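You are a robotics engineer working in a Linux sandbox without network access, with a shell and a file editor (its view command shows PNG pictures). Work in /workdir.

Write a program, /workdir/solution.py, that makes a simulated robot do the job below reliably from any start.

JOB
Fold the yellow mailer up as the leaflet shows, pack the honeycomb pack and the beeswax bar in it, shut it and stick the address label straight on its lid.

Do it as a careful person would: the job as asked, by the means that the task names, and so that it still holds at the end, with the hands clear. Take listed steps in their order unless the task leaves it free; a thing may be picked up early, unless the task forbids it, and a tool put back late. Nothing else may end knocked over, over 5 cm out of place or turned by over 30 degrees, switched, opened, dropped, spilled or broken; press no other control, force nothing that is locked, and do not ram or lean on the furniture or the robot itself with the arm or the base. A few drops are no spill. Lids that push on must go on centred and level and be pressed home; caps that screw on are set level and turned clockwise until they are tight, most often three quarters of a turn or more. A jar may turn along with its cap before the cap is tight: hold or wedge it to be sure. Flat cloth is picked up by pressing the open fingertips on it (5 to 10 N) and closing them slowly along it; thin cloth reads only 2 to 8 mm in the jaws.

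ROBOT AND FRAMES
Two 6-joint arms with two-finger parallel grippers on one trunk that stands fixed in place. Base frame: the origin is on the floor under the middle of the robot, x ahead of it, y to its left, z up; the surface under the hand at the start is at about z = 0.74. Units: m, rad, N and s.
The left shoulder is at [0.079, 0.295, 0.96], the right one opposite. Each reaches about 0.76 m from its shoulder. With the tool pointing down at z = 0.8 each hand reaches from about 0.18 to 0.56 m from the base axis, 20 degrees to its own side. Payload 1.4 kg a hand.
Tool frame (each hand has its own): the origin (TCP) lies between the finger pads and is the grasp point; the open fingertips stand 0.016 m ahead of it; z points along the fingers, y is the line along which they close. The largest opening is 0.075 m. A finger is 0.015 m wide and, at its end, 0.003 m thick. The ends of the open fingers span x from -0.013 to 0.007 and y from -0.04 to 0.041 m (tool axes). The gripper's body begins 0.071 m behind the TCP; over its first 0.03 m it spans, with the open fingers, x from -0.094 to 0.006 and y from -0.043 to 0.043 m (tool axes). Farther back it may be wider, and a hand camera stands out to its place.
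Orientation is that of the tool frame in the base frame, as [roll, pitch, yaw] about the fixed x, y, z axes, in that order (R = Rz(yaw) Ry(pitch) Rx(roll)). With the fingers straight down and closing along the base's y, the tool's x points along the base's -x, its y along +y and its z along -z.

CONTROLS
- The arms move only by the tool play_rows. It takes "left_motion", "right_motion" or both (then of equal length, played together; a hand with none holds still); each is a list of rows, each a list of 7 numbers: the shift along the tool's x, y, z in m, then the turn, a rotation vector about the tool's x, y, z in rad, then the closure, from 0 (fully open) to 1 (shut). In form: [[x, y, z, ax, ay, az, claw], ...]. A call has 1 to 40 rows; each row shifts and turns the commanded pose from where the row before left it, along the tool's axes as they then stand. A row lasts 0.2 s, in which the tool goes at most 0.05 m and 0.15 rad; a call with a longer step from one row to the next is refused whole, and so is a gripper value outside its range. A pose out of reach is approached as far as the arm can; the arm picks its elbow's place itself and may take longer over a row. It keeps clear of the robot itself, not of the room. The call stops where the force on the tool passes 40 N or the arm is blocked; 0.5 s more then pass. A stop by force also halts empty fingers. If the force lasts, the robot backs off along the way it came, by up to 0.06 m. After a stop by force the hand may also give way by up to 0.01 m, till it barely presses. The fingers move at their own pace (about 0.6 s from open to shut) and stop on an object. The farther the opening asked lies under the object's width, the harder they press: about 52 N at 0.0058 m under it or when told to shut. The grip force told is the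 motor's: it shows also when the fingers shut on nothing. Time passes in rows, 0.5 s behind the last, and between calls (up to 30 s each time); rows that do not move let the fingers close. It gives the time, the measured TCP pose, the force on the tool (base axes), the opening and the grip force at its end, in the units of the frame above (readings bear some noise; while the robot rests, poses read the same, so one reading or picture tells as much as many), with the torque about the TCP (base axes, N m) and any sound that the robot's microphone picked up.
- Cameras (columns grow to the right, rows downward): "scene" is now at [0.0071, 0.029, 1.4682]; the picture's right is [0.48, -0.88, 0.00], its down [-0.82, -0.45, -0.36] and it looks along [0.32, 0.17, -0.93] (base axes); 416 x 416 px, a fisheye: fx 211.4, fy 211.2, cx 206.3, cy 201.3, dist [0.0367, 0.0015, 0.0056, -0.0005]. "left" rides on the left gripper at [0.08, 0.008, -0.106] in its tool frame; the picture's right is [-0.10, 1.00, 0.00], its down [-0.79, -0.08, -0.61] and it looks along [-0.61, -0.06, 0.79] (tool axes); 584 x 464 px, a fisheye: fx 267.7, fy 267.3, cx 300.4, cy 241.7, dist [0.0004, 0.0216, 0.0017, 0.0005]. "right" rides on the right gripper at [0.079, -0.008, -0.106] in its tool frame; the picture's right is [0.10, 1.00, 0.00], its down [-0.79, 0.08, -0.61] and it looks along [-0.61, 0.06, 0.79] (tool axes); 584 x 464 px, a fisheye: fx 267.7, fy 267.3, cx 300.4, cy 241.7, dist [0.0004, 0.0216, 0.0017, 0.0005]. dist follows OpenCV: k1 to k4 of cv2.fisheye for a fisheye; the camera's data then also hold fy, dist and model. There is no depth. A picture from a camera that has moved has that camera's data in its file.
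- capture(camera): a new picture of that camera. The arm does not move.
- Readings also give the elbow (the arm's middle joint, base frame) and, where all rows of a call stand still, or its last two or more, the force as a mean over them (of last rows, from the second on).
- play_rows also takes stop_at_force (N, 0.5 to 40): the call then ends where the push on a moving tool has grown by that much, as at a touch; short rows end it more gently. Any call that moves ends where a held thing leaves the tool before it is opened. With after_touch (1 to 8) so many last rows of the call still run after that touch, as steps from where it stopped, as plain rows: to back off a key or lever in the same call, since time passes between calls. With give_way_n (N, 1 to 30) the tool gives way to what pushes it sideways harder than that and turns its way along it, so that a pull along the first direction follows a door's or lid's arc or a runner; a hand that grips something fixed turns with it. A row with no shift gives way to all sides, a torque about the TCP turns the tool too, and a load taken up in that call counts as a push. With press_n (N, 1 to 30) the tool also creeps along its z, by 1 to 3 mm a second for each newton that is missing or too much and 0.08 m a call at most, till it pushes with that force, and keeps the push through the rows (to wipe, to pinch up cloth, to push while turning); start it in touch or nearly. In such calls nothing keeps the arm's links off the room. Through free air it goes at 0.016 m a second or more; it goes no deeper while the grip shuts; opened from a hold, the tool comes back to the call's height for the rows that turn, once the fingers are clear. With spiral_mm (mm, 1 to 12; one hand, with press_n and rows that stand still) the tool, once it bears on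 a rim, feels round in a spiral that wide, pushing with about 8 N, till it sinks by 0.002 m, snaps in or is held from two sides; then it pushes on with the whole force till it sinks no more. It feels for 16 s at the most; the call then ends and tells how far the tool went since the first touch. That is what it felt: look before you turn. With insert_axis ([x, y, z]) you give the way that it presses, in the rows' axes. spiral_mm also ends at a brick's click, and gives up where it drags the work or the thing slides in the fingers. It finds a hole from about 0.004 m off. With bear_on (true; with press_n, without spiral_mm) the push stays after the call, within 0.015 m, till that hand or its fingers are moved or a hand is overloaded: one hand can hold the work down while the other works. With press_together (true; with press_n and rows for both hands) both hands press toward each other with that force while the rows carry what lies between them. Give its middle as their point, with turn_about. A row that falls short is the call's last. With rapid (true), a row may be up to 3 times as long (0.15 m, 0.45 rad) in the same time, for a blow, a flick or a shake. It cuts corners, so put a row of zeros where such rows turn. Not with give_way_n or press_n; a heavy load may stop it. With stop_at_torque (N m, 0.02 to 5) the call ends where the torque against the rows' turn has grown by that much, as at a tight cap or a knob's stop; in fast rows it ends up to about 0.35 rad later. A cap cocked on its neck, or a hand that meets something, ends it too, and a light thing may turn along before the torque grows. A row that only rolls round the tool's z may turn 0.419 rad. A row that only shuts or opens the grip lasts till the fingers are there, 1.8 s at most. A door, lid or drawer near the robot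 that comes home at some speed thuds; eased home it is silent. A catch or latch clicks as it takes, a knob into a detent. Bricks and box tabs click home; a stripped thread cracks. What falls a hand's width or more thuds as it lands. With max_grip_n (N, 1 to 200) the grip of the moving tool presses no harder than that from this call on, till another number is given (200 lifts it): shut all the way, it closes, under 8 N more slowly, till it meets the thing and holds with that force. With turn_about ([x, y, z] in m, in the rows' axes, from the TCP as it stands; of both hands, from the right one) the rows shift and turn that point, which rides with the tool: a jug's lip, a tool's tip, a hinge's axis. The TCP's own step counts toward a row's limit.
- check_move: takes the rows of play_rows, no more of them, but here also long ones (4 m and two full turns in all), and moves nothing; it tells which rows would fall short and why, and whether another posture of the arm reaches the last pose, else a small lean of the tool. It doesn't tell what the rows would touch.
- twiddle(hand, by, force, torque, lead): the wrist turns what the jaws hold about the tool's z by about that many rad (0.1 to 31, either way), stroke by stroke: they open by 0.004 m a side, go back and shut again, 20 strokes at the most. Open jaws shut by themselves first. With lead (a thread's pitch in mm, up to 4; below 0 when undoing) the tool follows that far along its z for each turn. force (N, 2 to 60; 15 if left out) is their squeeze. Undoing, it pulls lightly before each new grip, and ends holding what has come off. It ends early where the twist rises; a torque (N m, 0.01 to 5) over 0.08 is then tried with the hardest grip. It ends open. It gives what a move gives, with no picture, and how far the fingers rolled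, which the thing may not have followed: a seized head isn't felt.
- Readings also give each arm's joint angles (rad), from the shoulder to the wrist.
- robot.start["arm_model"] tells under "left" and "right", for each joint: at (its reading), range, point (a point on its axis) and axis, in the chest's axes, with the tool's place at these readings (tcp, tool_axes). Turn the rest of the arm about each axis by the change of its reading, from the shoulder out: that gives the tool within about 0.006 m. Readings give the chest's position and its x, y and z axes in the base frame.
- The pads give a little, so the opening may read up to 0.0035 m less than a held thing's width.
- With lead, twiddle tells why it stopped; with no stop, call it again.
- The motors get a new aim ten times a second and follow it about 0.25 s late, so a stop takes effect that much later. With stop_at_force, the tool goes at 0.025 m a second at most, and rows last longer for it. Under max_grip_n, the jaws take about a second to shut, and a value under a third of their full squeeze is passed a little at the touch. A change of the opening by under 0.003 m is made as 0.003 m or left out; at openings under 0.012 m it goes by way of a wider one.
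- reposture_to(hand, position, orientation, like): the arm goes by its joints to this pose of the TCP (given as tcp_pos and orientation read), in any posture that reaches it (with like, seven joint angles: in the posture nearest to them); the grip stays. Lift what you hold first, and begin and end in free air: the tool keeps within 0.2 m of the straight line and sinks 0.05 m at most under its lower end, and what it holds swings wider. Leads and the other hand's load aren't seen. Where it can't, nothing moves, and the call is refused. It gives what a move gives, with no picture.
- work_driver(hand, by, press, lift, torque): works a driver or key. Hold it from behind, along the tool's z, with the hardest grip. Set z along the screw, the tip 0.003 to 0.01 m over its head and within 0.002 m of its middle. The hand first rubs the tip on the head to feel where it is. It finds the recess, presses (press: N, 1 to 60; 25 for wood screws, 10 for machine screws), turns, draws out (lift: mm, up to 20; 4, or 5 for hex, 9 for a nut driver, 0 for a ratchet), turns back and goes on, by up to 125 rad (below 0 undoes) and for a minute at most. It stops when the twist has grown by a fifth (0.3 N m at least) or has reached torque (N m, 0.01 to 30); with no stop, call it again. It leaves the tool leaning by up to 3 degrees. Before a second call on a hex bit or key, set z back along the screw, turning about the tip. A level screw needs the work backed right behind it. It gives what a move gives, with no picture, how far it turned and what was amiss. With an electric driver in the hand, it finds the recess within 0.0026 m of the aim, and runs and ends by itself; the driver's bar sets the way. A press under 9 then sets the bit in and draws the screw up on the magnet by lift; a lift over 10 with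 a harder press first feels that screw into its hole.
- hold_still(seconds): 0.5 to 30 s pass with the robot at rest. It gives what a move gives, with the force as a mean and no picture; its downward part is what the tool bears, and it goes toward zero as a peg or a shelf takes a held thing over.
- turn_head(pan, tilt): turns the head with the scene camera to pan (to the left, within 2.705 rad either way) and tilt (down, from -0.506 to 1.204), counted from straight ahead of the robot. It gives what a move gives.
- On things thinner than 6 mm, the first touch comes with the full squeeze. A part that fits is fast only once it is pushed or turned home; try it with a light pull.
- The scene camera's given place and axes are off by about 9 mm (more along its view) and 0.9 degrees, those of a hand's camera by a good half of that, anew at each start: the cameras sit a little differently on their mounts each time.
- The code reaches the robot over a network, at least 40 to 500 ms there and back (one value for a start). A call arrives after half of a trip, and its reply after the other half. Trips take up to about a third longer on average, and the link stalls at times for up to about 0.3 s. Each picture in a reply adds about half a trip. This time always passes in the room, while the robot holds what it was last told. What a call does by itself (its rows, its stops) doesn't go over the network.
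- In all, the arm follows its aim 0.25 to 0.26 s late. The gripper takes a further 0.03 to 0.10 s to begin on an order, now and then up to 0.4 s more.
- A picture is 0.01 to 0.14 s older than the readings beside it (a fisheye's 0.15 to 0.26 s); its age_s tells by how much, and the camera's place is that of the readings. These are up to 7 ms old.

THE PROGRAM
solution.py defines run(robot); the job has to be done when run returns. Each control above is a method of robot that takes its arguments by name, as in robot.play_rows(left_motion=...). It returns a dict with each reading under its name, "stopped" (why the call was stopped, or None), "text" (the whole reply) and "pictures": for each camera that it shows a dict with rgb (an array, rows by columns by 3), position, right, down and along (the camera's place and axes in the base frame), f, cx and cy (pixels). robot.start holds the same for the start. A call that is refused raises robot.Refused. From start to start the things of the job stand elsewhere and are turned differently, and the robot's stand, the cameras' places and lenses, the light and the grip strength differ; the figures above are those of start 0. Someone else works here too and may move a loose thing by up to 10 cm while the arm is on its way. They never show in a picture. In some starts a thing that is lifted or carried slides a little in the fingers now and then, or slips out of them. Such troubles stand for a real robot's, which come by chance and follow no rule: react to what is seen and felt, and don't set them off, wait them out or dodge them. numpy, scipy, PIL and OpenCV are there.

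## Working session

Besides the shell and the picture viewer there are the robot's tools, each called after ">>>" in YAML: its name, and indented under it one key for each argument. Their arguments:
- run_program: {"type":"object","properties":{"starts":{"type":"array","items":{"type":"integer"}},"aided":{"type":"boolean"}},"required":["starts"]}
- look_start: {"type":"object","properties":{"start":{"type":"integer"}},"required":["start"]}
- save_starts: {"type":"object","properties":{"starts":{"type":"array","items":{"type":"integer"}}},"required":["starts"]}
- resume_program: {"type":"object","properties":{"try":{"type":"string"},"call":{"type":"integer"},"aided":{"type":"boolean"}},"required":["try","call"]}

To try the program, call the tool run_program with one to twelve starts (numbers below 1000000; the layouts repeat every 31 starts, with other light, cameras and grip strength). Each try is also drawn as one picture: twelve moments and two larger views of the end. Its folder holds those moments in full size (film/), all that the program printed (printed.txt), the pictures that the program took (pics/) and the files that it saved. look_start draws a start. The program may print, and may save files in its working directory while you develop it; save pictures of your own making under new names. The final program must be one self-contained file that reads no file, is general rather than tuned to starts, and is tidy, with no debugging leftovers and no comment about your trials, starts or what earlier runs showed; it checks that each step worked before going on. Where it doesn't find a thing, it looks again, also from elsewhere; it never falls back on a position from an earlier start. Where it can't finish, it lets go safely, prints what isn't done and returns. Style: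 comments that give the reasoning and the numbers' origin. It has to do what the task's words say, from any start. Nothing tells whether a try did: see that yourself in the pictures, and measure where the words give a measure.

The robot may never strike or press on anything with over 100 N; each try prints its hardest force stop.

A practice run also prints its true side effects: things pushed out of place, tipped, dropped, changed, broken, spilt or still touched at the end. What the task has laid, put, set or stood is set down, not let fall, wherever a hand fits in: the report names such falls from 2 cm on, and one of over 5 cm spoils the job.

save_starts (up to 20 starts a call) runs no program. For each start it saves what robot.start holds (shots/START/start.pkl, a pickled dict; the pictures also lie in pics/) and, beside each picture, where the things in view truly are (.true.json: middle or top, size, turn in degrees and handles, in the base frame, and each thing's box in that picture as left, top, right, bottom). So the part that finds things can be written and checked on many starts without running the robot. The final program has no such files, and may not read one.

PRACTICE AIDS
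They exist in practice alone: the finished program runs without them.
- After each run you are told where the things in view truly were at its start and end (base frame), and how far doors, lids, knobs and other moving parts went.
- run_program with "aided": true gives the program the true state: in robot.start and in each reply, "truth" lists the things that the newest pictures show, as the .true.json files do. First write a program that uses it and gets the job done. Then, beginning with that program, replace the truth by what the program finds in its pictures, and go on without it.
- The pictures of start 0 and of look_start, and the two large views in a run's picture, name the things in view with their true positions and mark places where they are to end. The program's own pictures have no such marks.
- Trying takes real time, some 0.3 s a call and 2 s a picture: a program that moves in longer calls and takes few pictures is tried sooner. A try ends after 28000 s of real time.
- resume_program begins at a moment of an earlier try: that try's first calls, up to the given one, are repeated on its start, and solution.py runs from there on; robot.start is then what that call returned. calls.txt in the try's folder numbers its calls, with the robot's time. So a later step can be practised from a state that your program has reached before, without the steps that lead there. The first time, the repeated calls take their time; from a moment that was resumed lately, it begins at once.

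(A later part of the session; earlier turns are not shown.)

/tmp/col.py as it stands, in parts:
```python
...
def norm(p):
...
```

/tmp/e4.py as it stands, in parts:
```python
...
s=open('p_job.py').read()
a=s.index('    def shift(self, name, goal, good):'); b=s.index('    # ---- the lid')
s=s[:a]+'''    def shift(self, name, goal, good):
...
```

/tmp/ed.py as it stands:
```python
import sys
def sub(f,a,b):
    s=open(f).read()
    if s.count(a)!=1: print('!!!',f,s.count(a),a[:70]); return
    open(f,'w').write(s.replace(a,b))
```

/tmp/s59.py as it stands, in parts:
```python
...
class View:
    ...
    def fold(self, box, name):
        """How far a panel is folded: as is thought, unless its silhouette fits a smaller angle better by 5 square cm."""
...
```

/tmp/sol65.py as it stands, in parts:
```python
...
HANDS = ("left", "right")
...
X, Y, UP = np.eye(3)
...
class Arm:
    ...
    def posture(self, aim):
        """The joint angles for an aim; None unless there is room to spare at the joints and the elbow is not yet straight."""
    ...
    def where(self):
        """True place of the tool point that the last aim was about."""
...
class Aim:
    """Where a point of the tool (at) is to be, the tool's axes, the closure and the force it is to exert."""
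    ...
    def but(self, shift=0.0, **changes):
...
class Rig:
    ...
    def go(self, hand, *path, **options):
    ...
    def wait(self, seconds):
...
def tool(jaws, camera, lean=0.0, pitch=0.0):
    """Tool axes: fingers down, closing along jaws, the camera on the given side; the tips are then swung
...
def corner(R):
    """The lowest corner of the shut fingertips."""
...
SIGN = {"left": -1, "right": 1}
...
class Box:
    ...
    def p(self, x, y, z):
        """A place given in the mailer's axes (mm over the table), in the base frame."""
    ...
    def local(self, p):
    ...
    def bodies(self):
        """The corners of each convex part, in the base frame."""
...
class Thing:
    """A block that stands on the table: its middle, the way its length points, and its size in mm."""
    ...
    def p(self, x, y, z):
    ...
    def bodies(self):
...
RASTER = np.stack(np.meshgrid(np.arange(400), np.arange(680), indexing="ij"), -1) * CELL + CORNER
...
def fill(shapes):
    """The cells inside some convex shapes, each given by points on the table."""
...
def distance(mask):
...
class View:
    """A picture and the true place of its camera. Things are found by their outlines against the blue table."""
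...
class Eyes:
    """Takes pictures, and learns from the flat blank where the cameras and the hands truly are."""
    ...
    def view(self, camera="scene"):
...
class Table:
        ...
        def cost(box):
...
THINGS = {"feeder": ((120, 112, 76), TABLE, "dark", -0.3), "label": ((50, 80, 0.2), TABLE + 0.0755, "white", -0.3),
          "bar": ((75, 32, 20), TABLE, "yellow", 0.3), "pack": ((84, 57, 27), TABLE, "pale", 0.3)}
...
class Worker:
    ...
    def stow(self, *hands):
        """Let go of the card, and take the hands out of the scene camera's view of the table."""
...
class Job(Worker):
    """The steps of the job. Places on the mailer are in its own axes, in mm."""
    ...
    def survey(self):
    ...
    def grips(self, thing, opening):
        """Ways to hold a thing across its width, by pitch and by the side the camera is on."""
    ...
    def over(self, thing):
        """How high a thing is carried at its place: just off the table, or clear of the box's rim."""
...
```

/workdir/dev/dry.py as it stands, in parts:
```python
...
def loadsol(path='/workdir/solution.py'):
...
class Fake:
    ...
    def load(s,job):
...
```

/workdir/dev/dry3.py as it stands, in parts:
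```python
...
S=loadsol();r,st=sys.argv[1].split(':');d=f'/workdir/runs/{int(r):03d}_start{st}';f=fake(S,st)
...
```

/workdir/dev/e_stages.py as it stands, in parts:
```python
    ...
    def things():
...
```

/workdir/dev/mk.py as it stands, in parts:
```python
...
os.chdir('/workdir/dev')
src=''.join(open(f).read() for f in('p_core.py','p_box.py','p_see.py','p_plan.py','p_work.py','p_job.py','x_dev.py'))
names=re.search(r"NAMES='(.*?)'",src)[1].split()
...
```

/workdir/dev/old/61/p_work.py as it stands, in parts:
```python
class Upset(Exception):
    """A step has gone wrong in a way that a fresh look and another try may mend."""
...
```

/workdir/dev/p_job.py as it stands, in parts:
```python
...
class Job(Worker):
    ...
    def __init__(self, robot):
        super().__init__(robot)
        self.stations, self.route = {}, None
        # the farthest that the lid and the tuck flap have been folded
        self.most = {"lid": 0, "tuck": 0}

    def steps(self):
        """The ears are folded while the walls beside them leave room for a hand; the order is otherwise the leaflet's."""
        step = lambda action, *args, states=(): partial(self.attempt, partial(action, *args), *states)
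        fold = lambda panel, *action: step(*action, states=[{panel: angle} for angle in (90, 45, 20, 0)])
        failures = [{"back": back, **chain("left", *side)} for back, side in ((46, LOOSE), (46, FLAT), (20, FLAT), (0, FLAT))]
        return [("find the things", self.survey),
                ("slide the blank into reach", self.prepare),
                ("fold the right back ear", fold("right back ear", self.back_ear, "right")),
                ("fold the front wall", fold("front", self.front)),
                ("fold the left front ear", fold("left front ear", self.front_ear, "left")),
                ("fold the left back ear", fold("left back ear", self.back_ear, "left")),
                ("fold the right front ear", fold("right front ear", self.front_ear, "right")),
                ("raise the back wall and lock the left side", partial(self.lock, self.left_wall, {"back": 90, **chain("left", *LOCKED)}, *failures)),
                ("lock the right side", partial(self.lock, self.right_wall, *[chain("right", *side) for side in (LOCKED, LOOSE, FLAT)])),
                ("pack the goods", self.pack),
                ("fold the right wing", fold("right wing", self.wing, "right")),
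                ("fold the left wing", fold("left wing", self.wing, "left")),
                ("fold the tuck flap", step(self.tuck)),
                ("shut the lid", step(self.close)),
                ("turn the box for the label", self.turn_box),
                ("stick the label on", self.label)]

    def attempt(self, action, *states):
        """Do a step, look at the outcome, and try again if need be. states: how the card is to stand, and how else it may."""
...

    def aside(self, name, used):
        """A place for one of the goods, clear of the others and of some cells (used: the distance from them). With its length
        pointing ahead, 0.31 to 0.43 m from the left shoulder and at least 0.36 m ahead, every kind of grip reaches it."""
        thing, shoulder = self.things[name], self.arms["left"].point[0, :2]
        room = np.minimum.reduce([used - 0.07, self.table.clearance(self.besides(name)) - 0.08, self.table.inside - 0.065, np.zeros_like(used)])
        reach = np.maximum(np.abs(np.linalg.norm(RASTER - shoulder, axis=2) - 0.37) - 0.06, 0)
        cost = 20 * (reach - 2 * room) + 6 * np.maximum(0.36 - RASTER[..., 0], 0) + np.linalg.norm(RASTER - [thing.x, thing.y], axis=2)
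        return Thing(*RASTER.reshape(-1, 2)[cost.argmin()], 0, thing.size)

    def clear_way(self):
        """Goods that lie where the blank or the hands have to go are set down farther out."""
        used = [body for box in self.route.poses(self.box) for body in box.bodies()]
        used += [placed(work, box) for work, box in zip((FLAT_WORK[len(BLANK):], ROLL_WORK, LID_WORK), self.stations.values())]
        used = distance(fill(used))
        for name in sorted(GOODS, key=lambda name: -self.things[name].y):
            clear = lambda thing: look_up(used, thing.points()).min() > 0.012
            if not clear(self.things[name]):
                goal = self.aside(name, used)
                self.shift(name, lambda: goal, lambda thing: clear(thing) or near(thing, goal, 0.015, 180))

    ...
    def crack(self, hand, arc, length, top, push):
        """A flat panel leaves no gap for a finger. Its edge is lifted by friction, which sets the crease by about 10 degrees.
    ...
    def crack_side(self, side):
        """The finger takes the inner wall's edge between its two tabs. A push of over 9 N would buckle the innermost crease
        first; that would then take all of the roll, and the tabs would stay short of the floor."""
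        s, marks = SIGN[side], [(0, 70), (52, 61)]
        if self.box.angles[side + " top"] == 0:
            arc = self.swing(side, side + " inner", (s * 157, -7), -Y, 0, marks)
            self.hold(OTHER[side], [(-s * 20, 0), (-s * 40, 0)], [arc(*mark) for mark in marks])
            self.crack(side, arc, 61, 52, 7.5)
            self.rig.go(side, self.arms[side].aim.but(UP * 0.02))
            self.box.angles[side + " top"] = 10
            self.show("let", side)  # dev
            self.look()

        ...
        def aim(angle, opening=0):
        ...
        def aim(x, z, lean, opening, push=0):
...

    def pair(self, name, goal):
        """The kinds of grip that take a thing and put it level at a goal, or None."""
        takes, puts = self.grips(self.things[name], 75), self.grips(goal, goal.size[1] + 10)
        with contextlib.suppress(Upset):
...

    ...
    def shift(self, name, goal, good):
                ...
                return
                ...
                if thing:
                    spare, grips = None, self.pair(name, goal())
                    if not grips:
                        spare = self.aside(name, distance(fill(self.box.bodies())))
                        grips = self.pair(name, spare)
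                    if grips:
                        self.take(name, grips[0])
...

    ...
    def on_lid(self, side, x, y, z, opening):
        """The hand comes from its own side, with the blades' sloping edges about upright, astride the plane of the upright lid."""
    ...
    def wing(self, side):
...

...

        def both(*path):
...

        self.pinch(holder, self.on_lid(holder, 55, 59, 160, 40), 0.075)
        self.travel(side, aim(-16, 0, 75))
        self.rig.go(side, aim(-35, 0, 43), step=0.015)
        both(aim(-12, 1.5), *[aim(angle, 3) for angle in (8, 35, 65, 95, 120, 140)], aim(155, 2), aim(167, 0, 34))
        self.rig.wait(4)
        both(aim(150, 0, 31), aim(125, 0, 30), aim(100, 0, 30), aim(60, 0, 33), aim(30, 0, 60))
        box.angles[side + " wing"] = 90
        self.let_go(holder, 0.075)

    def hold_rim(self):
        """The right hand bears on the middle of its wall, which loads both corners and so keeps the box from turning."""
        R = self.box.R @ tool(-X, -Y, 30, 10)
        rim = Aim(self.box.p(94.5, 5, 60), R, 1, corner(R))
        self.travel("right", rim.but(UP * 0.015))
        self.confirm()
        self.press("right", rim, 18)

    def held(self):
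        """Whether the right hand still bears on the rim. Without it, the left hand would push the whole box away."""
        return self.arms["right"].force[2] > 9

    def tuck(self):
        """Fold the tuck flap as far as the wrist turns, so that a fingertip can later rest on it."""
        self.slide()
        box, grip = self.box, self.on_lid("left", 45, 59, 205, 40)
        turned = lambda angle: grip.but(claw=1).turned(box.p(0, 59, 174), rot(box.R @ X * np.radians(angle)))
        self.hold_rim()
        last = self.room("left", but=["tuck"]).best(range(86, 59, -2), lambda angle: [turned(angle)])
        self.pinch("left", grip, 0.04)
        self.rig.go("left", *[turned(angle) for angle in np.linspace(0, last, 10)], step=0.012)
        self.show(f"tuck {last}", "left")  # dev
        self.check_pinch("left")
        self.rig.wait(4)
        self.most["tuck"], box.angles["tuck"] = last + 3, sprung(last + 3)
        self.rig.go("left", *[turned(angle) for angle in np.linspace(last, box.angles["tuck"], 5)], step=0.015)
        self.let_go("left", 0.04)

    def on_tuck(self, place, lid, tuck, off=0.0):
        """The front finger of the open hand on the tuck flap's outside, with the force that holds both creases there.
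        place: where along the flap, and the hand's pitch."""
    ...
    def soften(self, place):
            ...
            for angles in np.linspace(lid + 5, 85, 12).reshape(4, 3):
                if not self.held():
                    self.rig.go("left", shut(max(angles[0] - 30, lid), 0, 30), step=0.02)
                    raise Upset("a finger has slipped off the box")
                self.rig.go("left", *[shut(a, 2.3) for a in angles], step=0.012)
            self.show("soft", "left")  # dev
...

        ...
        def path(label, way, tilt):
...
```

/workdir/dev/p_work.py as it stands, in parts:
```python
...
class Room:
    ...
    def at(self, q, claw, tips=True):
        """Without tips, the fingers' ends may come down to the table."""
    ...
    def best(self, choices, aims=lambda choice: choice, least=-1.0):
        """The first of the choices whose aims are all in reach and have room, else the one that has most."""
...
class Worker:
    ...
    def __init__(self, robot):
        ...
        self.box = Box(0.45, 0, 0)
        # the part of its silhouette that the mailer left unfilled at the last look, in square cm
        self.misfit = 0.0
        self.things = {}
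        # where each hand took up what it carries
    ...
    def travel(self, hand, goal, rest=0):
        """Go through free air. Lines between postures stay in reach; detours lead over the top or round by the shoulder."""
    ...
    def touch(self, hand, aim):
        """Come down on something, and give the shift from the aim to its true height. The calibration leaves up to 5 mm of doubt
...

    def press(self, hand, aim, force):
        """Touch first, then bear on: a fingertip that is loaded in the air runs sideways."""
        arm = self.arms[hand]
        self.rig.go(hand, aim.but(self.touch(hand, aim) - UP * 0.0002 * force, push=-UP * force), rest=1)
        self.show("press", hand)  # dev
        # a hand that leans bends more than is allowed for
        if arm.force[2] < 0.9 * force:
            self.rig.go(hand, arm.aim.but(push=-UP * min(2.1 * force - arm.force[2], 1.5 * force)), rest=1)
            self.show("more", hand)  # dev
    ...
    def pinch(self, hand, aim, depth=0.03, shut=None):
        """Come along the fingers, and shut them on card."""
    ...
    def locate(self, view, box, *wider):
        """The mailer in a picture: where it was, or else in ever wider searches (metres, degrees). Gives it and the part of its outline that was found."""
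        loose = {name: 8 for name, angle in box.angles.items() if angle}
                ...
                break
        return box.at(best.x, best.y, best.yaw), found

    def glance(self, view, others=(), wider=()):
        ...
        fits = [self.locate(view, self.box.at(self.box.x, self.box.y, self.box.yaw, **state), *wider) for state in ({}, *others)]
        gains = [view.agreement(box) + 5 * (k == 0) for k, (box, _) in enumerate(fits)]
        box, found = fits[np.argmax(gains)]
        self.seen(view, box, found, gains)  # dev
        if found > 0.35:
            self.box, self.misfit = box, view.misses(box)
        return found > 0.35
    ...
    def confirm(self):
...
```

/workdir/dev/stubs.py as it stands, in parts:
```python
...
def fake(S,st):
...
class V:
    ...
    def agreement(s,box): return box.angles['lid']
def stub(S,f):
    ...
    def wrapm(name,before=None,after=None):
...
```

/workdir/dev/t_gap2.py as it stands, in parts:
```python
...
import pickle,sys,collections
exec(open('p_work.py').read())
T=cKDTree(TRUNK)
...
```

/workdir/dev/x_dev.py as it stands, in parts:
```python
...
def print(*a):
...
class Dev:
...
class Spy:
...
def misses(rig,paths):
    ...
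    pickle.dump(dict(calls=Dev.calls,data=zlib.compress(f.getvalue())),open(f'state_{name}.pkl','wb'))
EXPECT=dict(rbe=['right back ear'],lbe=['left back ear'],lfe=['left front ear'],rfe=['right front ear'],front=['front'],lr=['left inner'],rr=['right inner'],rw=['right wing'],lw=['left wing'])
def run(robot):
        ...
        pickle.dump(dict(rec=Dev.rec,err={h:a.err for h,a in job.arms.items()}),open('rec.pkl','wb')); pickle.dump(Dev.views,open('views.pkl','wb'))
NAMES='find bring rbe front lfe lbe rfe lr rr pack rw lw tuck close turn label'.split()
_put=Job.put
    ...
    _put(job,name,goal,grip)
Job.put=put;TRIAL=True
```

```bash
cd /workdir/dev; mkdir -p old/65; cp p_*.py x_dev.py old/65/; rm -f p_ops.py.bak; mv p_ops.py old/; cat > /tmp/e1.py <<'E'
import sys; sys.path.insert(0,'/tmp')
from ed import sub
J='p_job.py';W='p_work.py'
# side crack
sub(J,'s, marks = SIGN[side], [(0, 70), (52, 61)]','s, marks = SIGN[side], [(0, 70), (60, 61)]')
sub(J,'self.crack(side, arc, 61, 52, 7.5)','self.crack(side, arc, 61, 60, 7.5)')
# press = touch + bear
sub(W,'''    def press(self, hand, aim, force):
        """Touch first, then bear on: a fingertip that is loaded in the air runs sideways."""
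        arm = self.arms[hand]
        self.rig.go(hand, aim.but(self.touch(hand, aim) - UP * 0.0002 * force, push=-UP * force), rest=1)
''','''    def press(self, hand, aim, force):
        """Touch first, then bear on: a fingertip that is loaded in the air runs sideways."""
        self.bear(hand, aim.but(self.touch(hand, aim)), force)

    def bear(self, hand, aim, force):
        arm = self.arms[hand]
        self.rig.go(hand, aim.but(-UP * 0.0002 * force, push=-UP * force), rest=1)
''')
sub(J,'''        """The right hand bears on the middle of its wall, which loads both corners and so keeps the box from turning."""
        R = self.box.R @ tool(-X, -Y, 30, 10)
        rim = Aim(self.box.p(94.5, 5, 60), R, 1, corner(R))
        self.travel("right", rim.but(UP * 0.015))
        self.confirm()
        self.press("right", rim, 18)

    def held(self):
        """Whether the right hand still bears on the rim. Without it, the left hand would push the whole box away."""
        return self.arms["right"].force[2] > 9
''','''        """The right hand bears on the middle of its wall, which loads both corners and so keeps the box from turning."""
        arm, R = self.arms["right"], self.box.R @ tool(-X, -Y, 30, 10)
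        for _ in range(4):
            rim = Aim(self.box.p(self.rim, 5, 60), R, 1, corner(R))
            self.travel("right", rim.but(UP * 0.015))
            self.confirm()
            level = self.touch("right", rim)
            # the rim holds the fingertip up by 3 mm or more, and it runs sideways by less than 3.5 mm
            if arm.where()[2] - arm.aim.p[2] > 0.002 and abs(self.astray()) < 3.5:
                self.bear("right", rim.but(level), 18)
                if self.held():
                    return
            else:
                self.rim -= 4 * np.sign(self.astray())
            self.rig.go("right", arm.aim.but(push=np.zeros(3)), rim.but(UP * 0.015), step=0.01)
        raise Upset("the right hand does not find the box's rim")

    def astray(self):
        """How far outward the right fingertip has run from its aim, in mm. A leaning one runs 1 mm inward by itself."""
        return self.box.local(self.arms["right"].where())[0] - self.rim + 1

    def held(self):
        """Whether the right hand still bears on the rim; without it, the left hand would push the whole box away.
        The rim is only 9 mm wide. A fingertip that has slid off tells on which side its middle lies."""
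        held = self.arms["right"].force[2] > 9 and abs(self.astray()) < 12
        if not held:
            self.rim -= 4 * np.sign(self.astray())
        return held
''')
sub(J,'''        self.most = {"lid": 0, "tuck": 0}
''','''        self.most = {"lid": 0, "tuck": 0}
        # where the right hand finds the middle of the right wall's rim
        self.rim = 94.5
''')
# wings
sub(J,'self.pinch(holder, self.on_lid(holder, 55, 59, 160, 40), 0.075)','''# just under the lid's top, so that the finger passes well over a wing that is folded already
        self.pinch(holder, self.on_lid(holder, 48, 59, 165, 40), 0.075)''')
sub(J,'''aim(155, 2), aim(167, 0, 34))
        self.rig.wait(4)
''','''aim(155, 2), aim(167, 0, 34))
        # if friction has kept the finger near the crease, the jaws have to shut farther for the same angle
        if s * box.local(self.arms[side].where())[0] > 61:
            both(aim(172.5, 0, 34))
        self.rig.wait(4)
''')
sub(J,'''                ("fold the right wing", fold("right wing", self.wing, "right")),
                ("fold the left wing", fold("left wing", self.wing, "left")),
''','''                ("fold the wings", self.wings),
''')
sub(J,'''    def hold_rim(self):''','''    def wings(self):
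        """A wing that is short of a right angle would land on the rim, so one that looks so is folded again."""
        for side in HANDS[::-1] * 3:
            name = side + " wing"
            if self.seeming[name] < 89.5:
                self.attempt(partial(self.wing, side), *[{name: angle} for angle in (90, 45, 20, 0)])

    def hold_rim(self):''')
sub(J,'''                if not self.held():
                    self.rig.go("left", shut(max(angles[0] - 30, lid), 0, 30), step=0.02)
                    raise Upset("a finger has slipped off the box")
''','''                if not self.held():
                    self.rig.go("left", shut(max(angles[0] - 30, lid), 0, 30), step=0.02)
                    raise Upset("a finger has slipped off the box")
''')
sub(W,'''        return box.at(best.x, best.y, best.yaw), found
''','''        return box.at(best.x, best.y, best.yaw), found, best.angles
''')
sub(W,'Gives it and the part of its outline that was found."""','''Gives it, the part of its
        outline that was found, and the creases' angles as they seem."""''')
sub(W,'''        gains = [view.agreement(box) + 5 * (k == 0) for k, (box, _) in enumerate(fits)]
        box, found = fits[np.argmax(gains)]''','''        gains = [view.agreement(box) + 5 * (k == 0) for k, (box, *_) in enumerate(fits)]
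        box, found, seeming = fits[np.argmax(gains)]''')
sub(W,'self.box, self.misfit = box, view.misses(box)','self.box, self.seeming, self.misfit = box, seeming, view.misses(box)')
sub(W,'''        # the part of its silhouette that the mailer left unfilled at the last look, in square cm
        self.misfit = 0.0
''','''        # at the last look: the angles that fitted best, and the part of its silhouette that the mailer left unfilled, in square cm
        self.seeming, self.misfit = {}, 0.0
''')
sub('x_dev.py','TRIAL=True','TRIAL=False')
sub('x_dev.py','pack rw lw tuck','pack wings tuck')
sub('x_dev.py',"rw=['right wing'],lw=['left wing'])","wings=['right wing','left wing'])")
E
python3 /tmp/e1.py; cat stubs.py; cat dry3.py; cat alldry.sh
```

```text
import sys,os,pickle,time,io,zlib,numpy as np
sys.path.insert(0,'/workdir/dev')
from dry import *
from scipy.spatial import cKDTree
def fake(S,st):
    f=Fake(S,pickle.load(open(f'/workdir/shots/{int(st)%31}/start.pkl','rb')))
    f.r.update(left_finger_force=0,right_finger_force=0);pr=f.play_rows;f.held=0
    def play(**k):
        o=pr(**k);o['heard']='click, click' if k.get('max_grip_n')==7 else None
        for h in S.HANDS:
            a=f.a[h]
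            if o[h+'_grip_width']<1e-4 and hasattr(a,"last") and (abs(a.last.p[1])<0.5 or h=="left" and f.held): o[h+'_grip_width']=f.held if h=='left' and f.held else 0.002*f.pinched[h]
        return o
    f.play_rows=play;f.pinched=dict(left=0,right=0);return f
class V:
    source=('scene',)
    def fit(s,make,spread,*a): make(np.zeros(len(spread))); return np.zeros(len(spread)),None,1.0
    def misses(s,t): return 0
    def agreement(s,box): return box.angles['lid']
def stub(S,f):
    S.Eyes.view=lambda s,*a:V();S.Job.calibrate=lambda s,n:None
    S.Job.locate=lambda s,view,box,*a,**k:(box,1.0);S.Job.spot=lambda s,v,n,r:s.things[n].at(s.things[n].x,s.things[n].y,s.things[n].yaw)
    def wrapm(name,before=None,after=None):
        g=getattr(S.Job,name)
        def w(s,*a,**k):
            if before: before(*a)
            o=g(s,*a,**k)
            if after: after(*a)
            return o
        setattr(S.Job,name,w)
    wrapm('take',lambda n,g:setattr(f,'held',S.THINGS[n][0][1]/1000-0.002));wrapm('put',None,lambda *a:setattr(f,'held',0))
    S.Job.boxed=lambda s,v,n:s.things[n] if s.things[n].base==S.FLOOR else None
    wrapm('roll',lambda h,*a:f.pinched.update({h:4}),lambda h,*a:f.pinched.update({h:0}))
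    wrapm('pinch',lambda h,*a:f.pinched.update({h:1}));wrapm('let_go',lambda h,*a:f.pinched.update({h:0}))
def finish(S,job,f):
    print('time',round(f.t),'calls',f.n)
    pickle.dump(dict(rec=S.Dev.rec,err={h:a.err for h,a in job.arms.items()}),open('rec.pkl','wb'))
    worst={}
    for r in S.Dev.rec:
        P=[job.arms[h].shape(r['q'][h],1-r['w'][h]/0.075) for h in S.HANDS]
        d=min(cKDTree(P[0]).query(P[1],distance_upper_bound=.1)[0].min(),.1);t=min(cKDTree(S.TRUNK).query(np.vstack(P),distance_upper_bound=.1)[0].min(),.1)
        worst[r['tag']]=np.minimum(worst.get(r['tag'],1),[d,t])
    print('hands/trunk',' '.join(f'{k}:{v[0]*1000:.0f}/{v[1]*1000:.0f}' for k,v in worst.items()))
    print(os.popen('grep "^==\\|reach\\|tight\\|stations\\|RETRY\\|Trying\\|grip\\|nudge" log.txt | cut -c1-110 | sed "s/np.float64//g"').read().replace('\n','; '))
"""dry3.py RUN:START [TO]: whole job kinematically, from the survey view of a run; looks are stubbed"""
from stubs import *
S=loadsol();r,st=sys.argv[1].split(':');d=f'/workdir/runs/{int(r):03d}_start{st}';f=fake(S,st)
P=pickle.load(open(d+'/plan.pkl','rb'));view=S.View(P['lens'],P['p'],P['R']);view.source=('scene',None,None)
job=S.Job(S.Spy(f));S.Dev.job=job;S.Eyes.view=lambda s,*a:view;S.Job.calibrate=lambda s,n:None;job.survey();stub(S,f)
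for name,(_,g) in list(zip(S.NAMES,job.steps()))[1:]:
    job.tag=name;S.print('==',name);g()
    if sys.argv[2:]==[name]: break
finish(S,job,f)
# all layouts kinematically up to a stage
for r in 62:0 61:1 62:2 60:3 63:4 62:5 63:6 60:7 60:8 62:9 60:10 62:11 62:12 62:13 62:14 63:15 61:16 63:17 63:18 60:19 63:20 63:21 61:22 63:23 63:24 61:25 63:26 61:27 63:28 63:29 62:30; do echo "--- $r"; nice -n 19 python3 dry3.py $r $1 2>&1 | tail -3; done
```

```bash
cd /workdir/dev; cat > /tmp/e2.py <<'E'
import sys; sys.path.insert(0,'/tmp')
from ed import sub
sub('stubs.py','(box,1.0);','(box,1.0,box.angles);')
sub('stubs.py',"    wrapm('roll',","""    def rim(s):
        R=s.box.R@S.tool(-S.X,-S.Y,30,10);a=S.Aim(s.box.p(94.5,5,60),R,1,S.corner(R));s.travel('right',a.but(S.UP*0.015));s.rig.go('right',a.but(push=-S.UP*0.01))
    S.Job.hold_rim=rim;S.Job.held=lambda s:True
    wrapm('roll',""")
E
python3 /tmp/e2.py; python3 mk.py find label; time python3 dry3.py 61:22 2>&1 | tail -5 | cut -c1-1500; grep -n "grip\|nudg\|Trying\|tight" /tmp/dry/log.txt | tail -20
```

```text
    self.shift("pack", partial(slot, "pack", 29), partial(good, alone=True))
    ~~~~~~~~~~^^^^^^^^^^^^^^^^^^^^^^^^^^^^^^^^^^^^^^^^^^^^^^^^^^^^^^^^^^^^^^
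  File "/workdir/solution.py", line 1671, in shift
    raise Unfinished(f"the {name} could not be moved")
sol.Unfinished: the pack could not be moved
59:tight left 0.3
60:grip (0, -1)
62:tight left 0.3
63:grip (0, -1)
65:tight left 0.3
66:grip (0, -1)
68:tight left 0.3
69:grip (0, -1)
71:tight left 0.3
72:grip (0, -1)
74:tight left 0.3
75:grip (0, -1)
77:tight left 0.3
78:grip (0, -1)
80:tight left 0.3
81:grip (0, -1)
83:tight left 0.3
84:grip (0, -1)
86:tight left 0.3
87:grip (0, -1)
real	0m42.096s
user	0m42.010s
sys	0m0.240s
```

```bash
cd /workdir/dev; sed -n 1,60p /tmp/dry/log.txt | grep -v "look\|states" | tail -22 | cut -c1-150; cat > /tmp/d22.py <<'E'
import sys; sys.path.insert(0,'/workdir/dev')
from stubs import *
S=loadsol();r,st=sys.argv[1].split(':');d=f'/workdir/runs/{int(r):03d}_start{st}';f=fake(S,st)
P=pickle.load(open(d+'/plan.pkl','rb'));view=S.View(P['lens'],P['p'],P['R']);view.source=('scene',None,None)
job=S.Job(S.Spy(f));S.Dev.job=job;S.Eyes.view=lambda s,*a:view;S.Job.calibrate=lambda s,n:None;job.survey();stub(S,f)
print({n:(round(t.x,3),round(t.y,3),round(t.yaw)) for n,t in job.things.items()},[(b.x,b.y) for b in job.stations.values()])
l=job.stations['lid'];A={n:90 for n in S.PANELS if 'wing' not in n and n not in('lid','tuck','floor')}
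job.box=job.box.at(l.x,l.y,l.yaw,**A);job.stow()
goal=S.Thing(*job.box.p(29,4,0)[:2],job.box.yaw+90,S.THINGS['pack'][0],S.FLOOR)
room=job.room('left',but=['pack']);arm=job.arms['left']
for k,a in job.grips(goal,67).items():
    o=[]
    for aim in(a,a.but(job.over(goal))):
        q=arm.posture(aim);o.append(None if q is None else round(room.at(q,aim.claw,False),2))
    print(k,o)
E
python3 /tmp/d22.py 61:22
```

```text
  spot scene pack (292,400,28) score0.86 found1.00 
stations [(np.float64(0.39), np.float64(0.065)), (np.float64(0.39), np.float64(0.185)), (np.float64(0.39), np.float64(0.07))]
== bring
== rbe
hold [-70.   30.    2.6] [ 0.  0. -1.] [-0.9 -0.3  0. ]
== front
hold [-15.  -81.    2.6] [ 0.2 -0.5 -0.8] [-0.7  0.5 -0.5]
hold [60.  22.   2.6] [-0.1  0.2 -1. ] [-0.9 -0.3 -0. ]
== lfe
hold [60.  22.   2.6] [ 0.5  0.6 -0.6] [-0.9  0.3 -0.4]
== lbe
hold [55.  25.   2.6] [ 0.4  0.2 -0.9] [-0.5  0.9 -0. ]
== rfe
tight left 0.6
hold [-40.   22.    2.6] [ 0.3 -0.7 -0.6] [-0.8  0.2 -0.6]
== lr
hold [20.  -0.   2.6] [ 0.  0. -1.] [-1.  0.  0.]
== rr
hold [-20.    0.    2.6] [ 0.3 -0.2 -0.9] [-0.1  1.  -0.2]
== pack
tight left 0.3
grip (0, -1)
{'feeder': (np.float64(0.363), np.float64(-0.242), 59), 'label': (np.float64(0.325), np.float64(-0.219), 60), 'bar': (np.float64(0.44), np.float64(0.401), 176), 'pack': (np.float64(0.292), np.float64(0.4), 28)} [(np.float64(0.39), np.float64(0.06500000000000017)), (np.float64(0.39), np.float64(0.18500000000000028)), (np.float64(0.39), np.float64(0.07000000000000017))]
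(0, 1) [None, None]
(0, -1) [np.float64(0.06), np.float64(0.04)]
(8, 1) [None, None]
(8, -1) [np.float64(0.07), np.float64(0.09)]
(16, 1) [None, None]
(16, -1) [np.float64(0.05), np.float64(0.04)]
(24, 1) [None, None]
(24, -1) [np.float64(0.12), np.float64(0.07)]
(32, 1) [None, None]
(32, -1) [np.float64(0.1), np.float64(0.12)]
(40, 1) [None, None]
(40, -1) [np.float64(0.82), 1.05]
```

```bash
cd /workdir/dev; cat > /tmp/e3.py <<'E'
import sys; sys.path.insert(0,'/tmp')
from ed import sub
J='p_job.py'
sub(J,'''    def aside(self, name, used):
        """A place for one of the goods, clear of the others and of some cells (used: the distance from them). With its length
        pointing ahead, 0.31 to 0.43 m from the left shoulder and at least 0.36 m ahead, every kind of grip reaches it."""''','''    def asides(self, name, used):
        """Places for one of the goods, best first, clear of the others and of some cells (used: the distance from them). Most kinds
        of grip reach it 0.31 to 0.43 m from the left shoulder and at least 0.36 m ahead, with its length pointing at that shoulder."""''')
sub(J,'''        return Thing(*RASTER.reshape(-1, 2)[cost.argmin()], 0, thing.size)
''','''        for _ in range(16):
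            place = RASTER.reshape(-1, 2)[cost.argmin()]
            yield Thing(*place, np.degrees(np.arctan2(*(place - shoulder)[::-1])), thing.size)
            cost[np.linalg.norm(RASTER - place, axis=2) < 0.03] = np.inf
''')
sub(J,'goal = self.aside(name, used)','goal = next(self.asides(name, used))')
sub(J,'''    def pair(self, name, goal):
        """The kinds of grip that take a thing and put it level at a goal, or None."""
        takes, puts = self.grips(self.things[name], 75), self.grips(goal, goal.size[1] + 10)''','''    def pair(self, name, start, goal):
        """The kinds of grip that take a thing from a start and put it level at a goal, or None."""
        takes, puts = self.grips(start, 75), self.grips(goal, goal.size[1] + 10)''')
sub(J,'''                    spare, grips = None, self.pair(name, goal())
                    if not grips:
                        spare = self.aside(name, distance(fill(self.box.bodies())))
                        grips = self.pair(name, spare)
''','''                    spare, grips = None, self.pair(name, thing, goal())
                    if not grips:
                        spares = list(self.asides(name, distance(fill(self.box.bodies()))))
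                        spare = next((place for place in spares if self.pair(name, place, goal())), spares[0])
                        grips = self.pair(name, thing, spare)
''')
E
python3 /tmp/e3.py; python3 mk.py find label; time python3 dry3.py 61:22 pack 2>&1 | tail -3 | cut -c1-1500; cat >> /tmp/d22.py <<'E'
for s in job.asides('pack',S.distance(S.fill(job.box.bodies()))):
    print(round(s.x,3),round(s.y,3),round(s.yaw),job.pair('pack',s,goal),job.pair('pack',job.things['pack'],s))
E
python3 /tmp/d22.py 61:22 | tail -16
```

```text
time 616 calls 233
hands/trunk :100/100 bring:100/48 rbe:49/100 front:48/34 lfe:43/100 lbe:43/100 rfe:37/100 lr:25/73 rr:26/47 pack:100/47
stations [((0.39), (0.065)), ((0.39), (0.185)), ((0.39), np.; == bring; == rbe; == front; == lfe; == lbe; == rfe; tight left 0.6; == lr; == rr; == pack; tight left 0.3; grip (0, -1); grip (40, -1); grip (40, 1); 
0.36 0.488 32 ((40, -1), (40, -1)) ((0, -1), (0, -1))
0.37 0.313 2 ((40, -1), (40, -1)) ((0, -1), (0, -1))
0.362 0.518 36 ((40, -1), (40, -1)) ((0, -1), (0, -1))
0.39 0.497 31 ((40, -1), (40, -1)) ((0, -1), (0, -1))
0.37 0.283 -3 ((40, -1), (40, -1)) ((0, -1), (0, -1))
0.4 0.308 1 ((40, -1), (40, -1)) ((0, -1), (0, -1))
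0.36 0.548 40 ((40, -1), (40, -1)) ((0, -1), (0, -1))
0.392 0.528 34 ((40, -1), (40, -1)) ((8, -1), (8, -1))
0.42 0.5 29 ((40, -1), (40, -1)) None
0.4 0.277 -4 ((40, -1), (40, -1)) ((0, -1), (0, -1))
0.368 0.253 -9 ((40, -1), (40, -1)) None
0.43 0.305 1 ((40, -1), (40, -1)) ((0, -1), (0, -1))
0.422 0.53 32 ((40, -1), (40, -1)) None
0.39 0.558 38 ((40, -1), (40, -1)) ((8, -1), (8, -1))
0.43 0.275 -4 ((40, -1), (40, -1)) ((0, -1), (0, -1))
0.36 0.578 43 ((40, -1), (40, -1)) ((0, -1), (0, -1))
real	0m33.616s
user	0m33.679s
sys	0m0.112s
```

```bash
cd /workdir/dev; time python3 dry3.py 61:22 2>&1 | tail -3 | cut -c1-900
```

```text
time 926 calls 350
hands/trunk :100/100 bring:100/48 rbe:49/100 front:48/34 lfe:43/100 lbe:43/100 rfe:37/100 lr:25/73 rr:26/47 pack:100/47 wings:80/100 tuck:100/89 close:34/100 turn:100/45 label:28/45
stations [((0.39), (0.065)), ((0.39), (0.185)), ((0.39), np.; == bring; == rbe; == front; == lfe; == lbe; == rfe; tight left 0.6; == lr; == rr; == pack; tight left 0.3; grip (0, -1); grip (40, -1); grip (40, 1); == wings; == tuck; == close; == turn; == label; 
real	0m42.849s
user	0m42.884s
sys	0m0.147s
```

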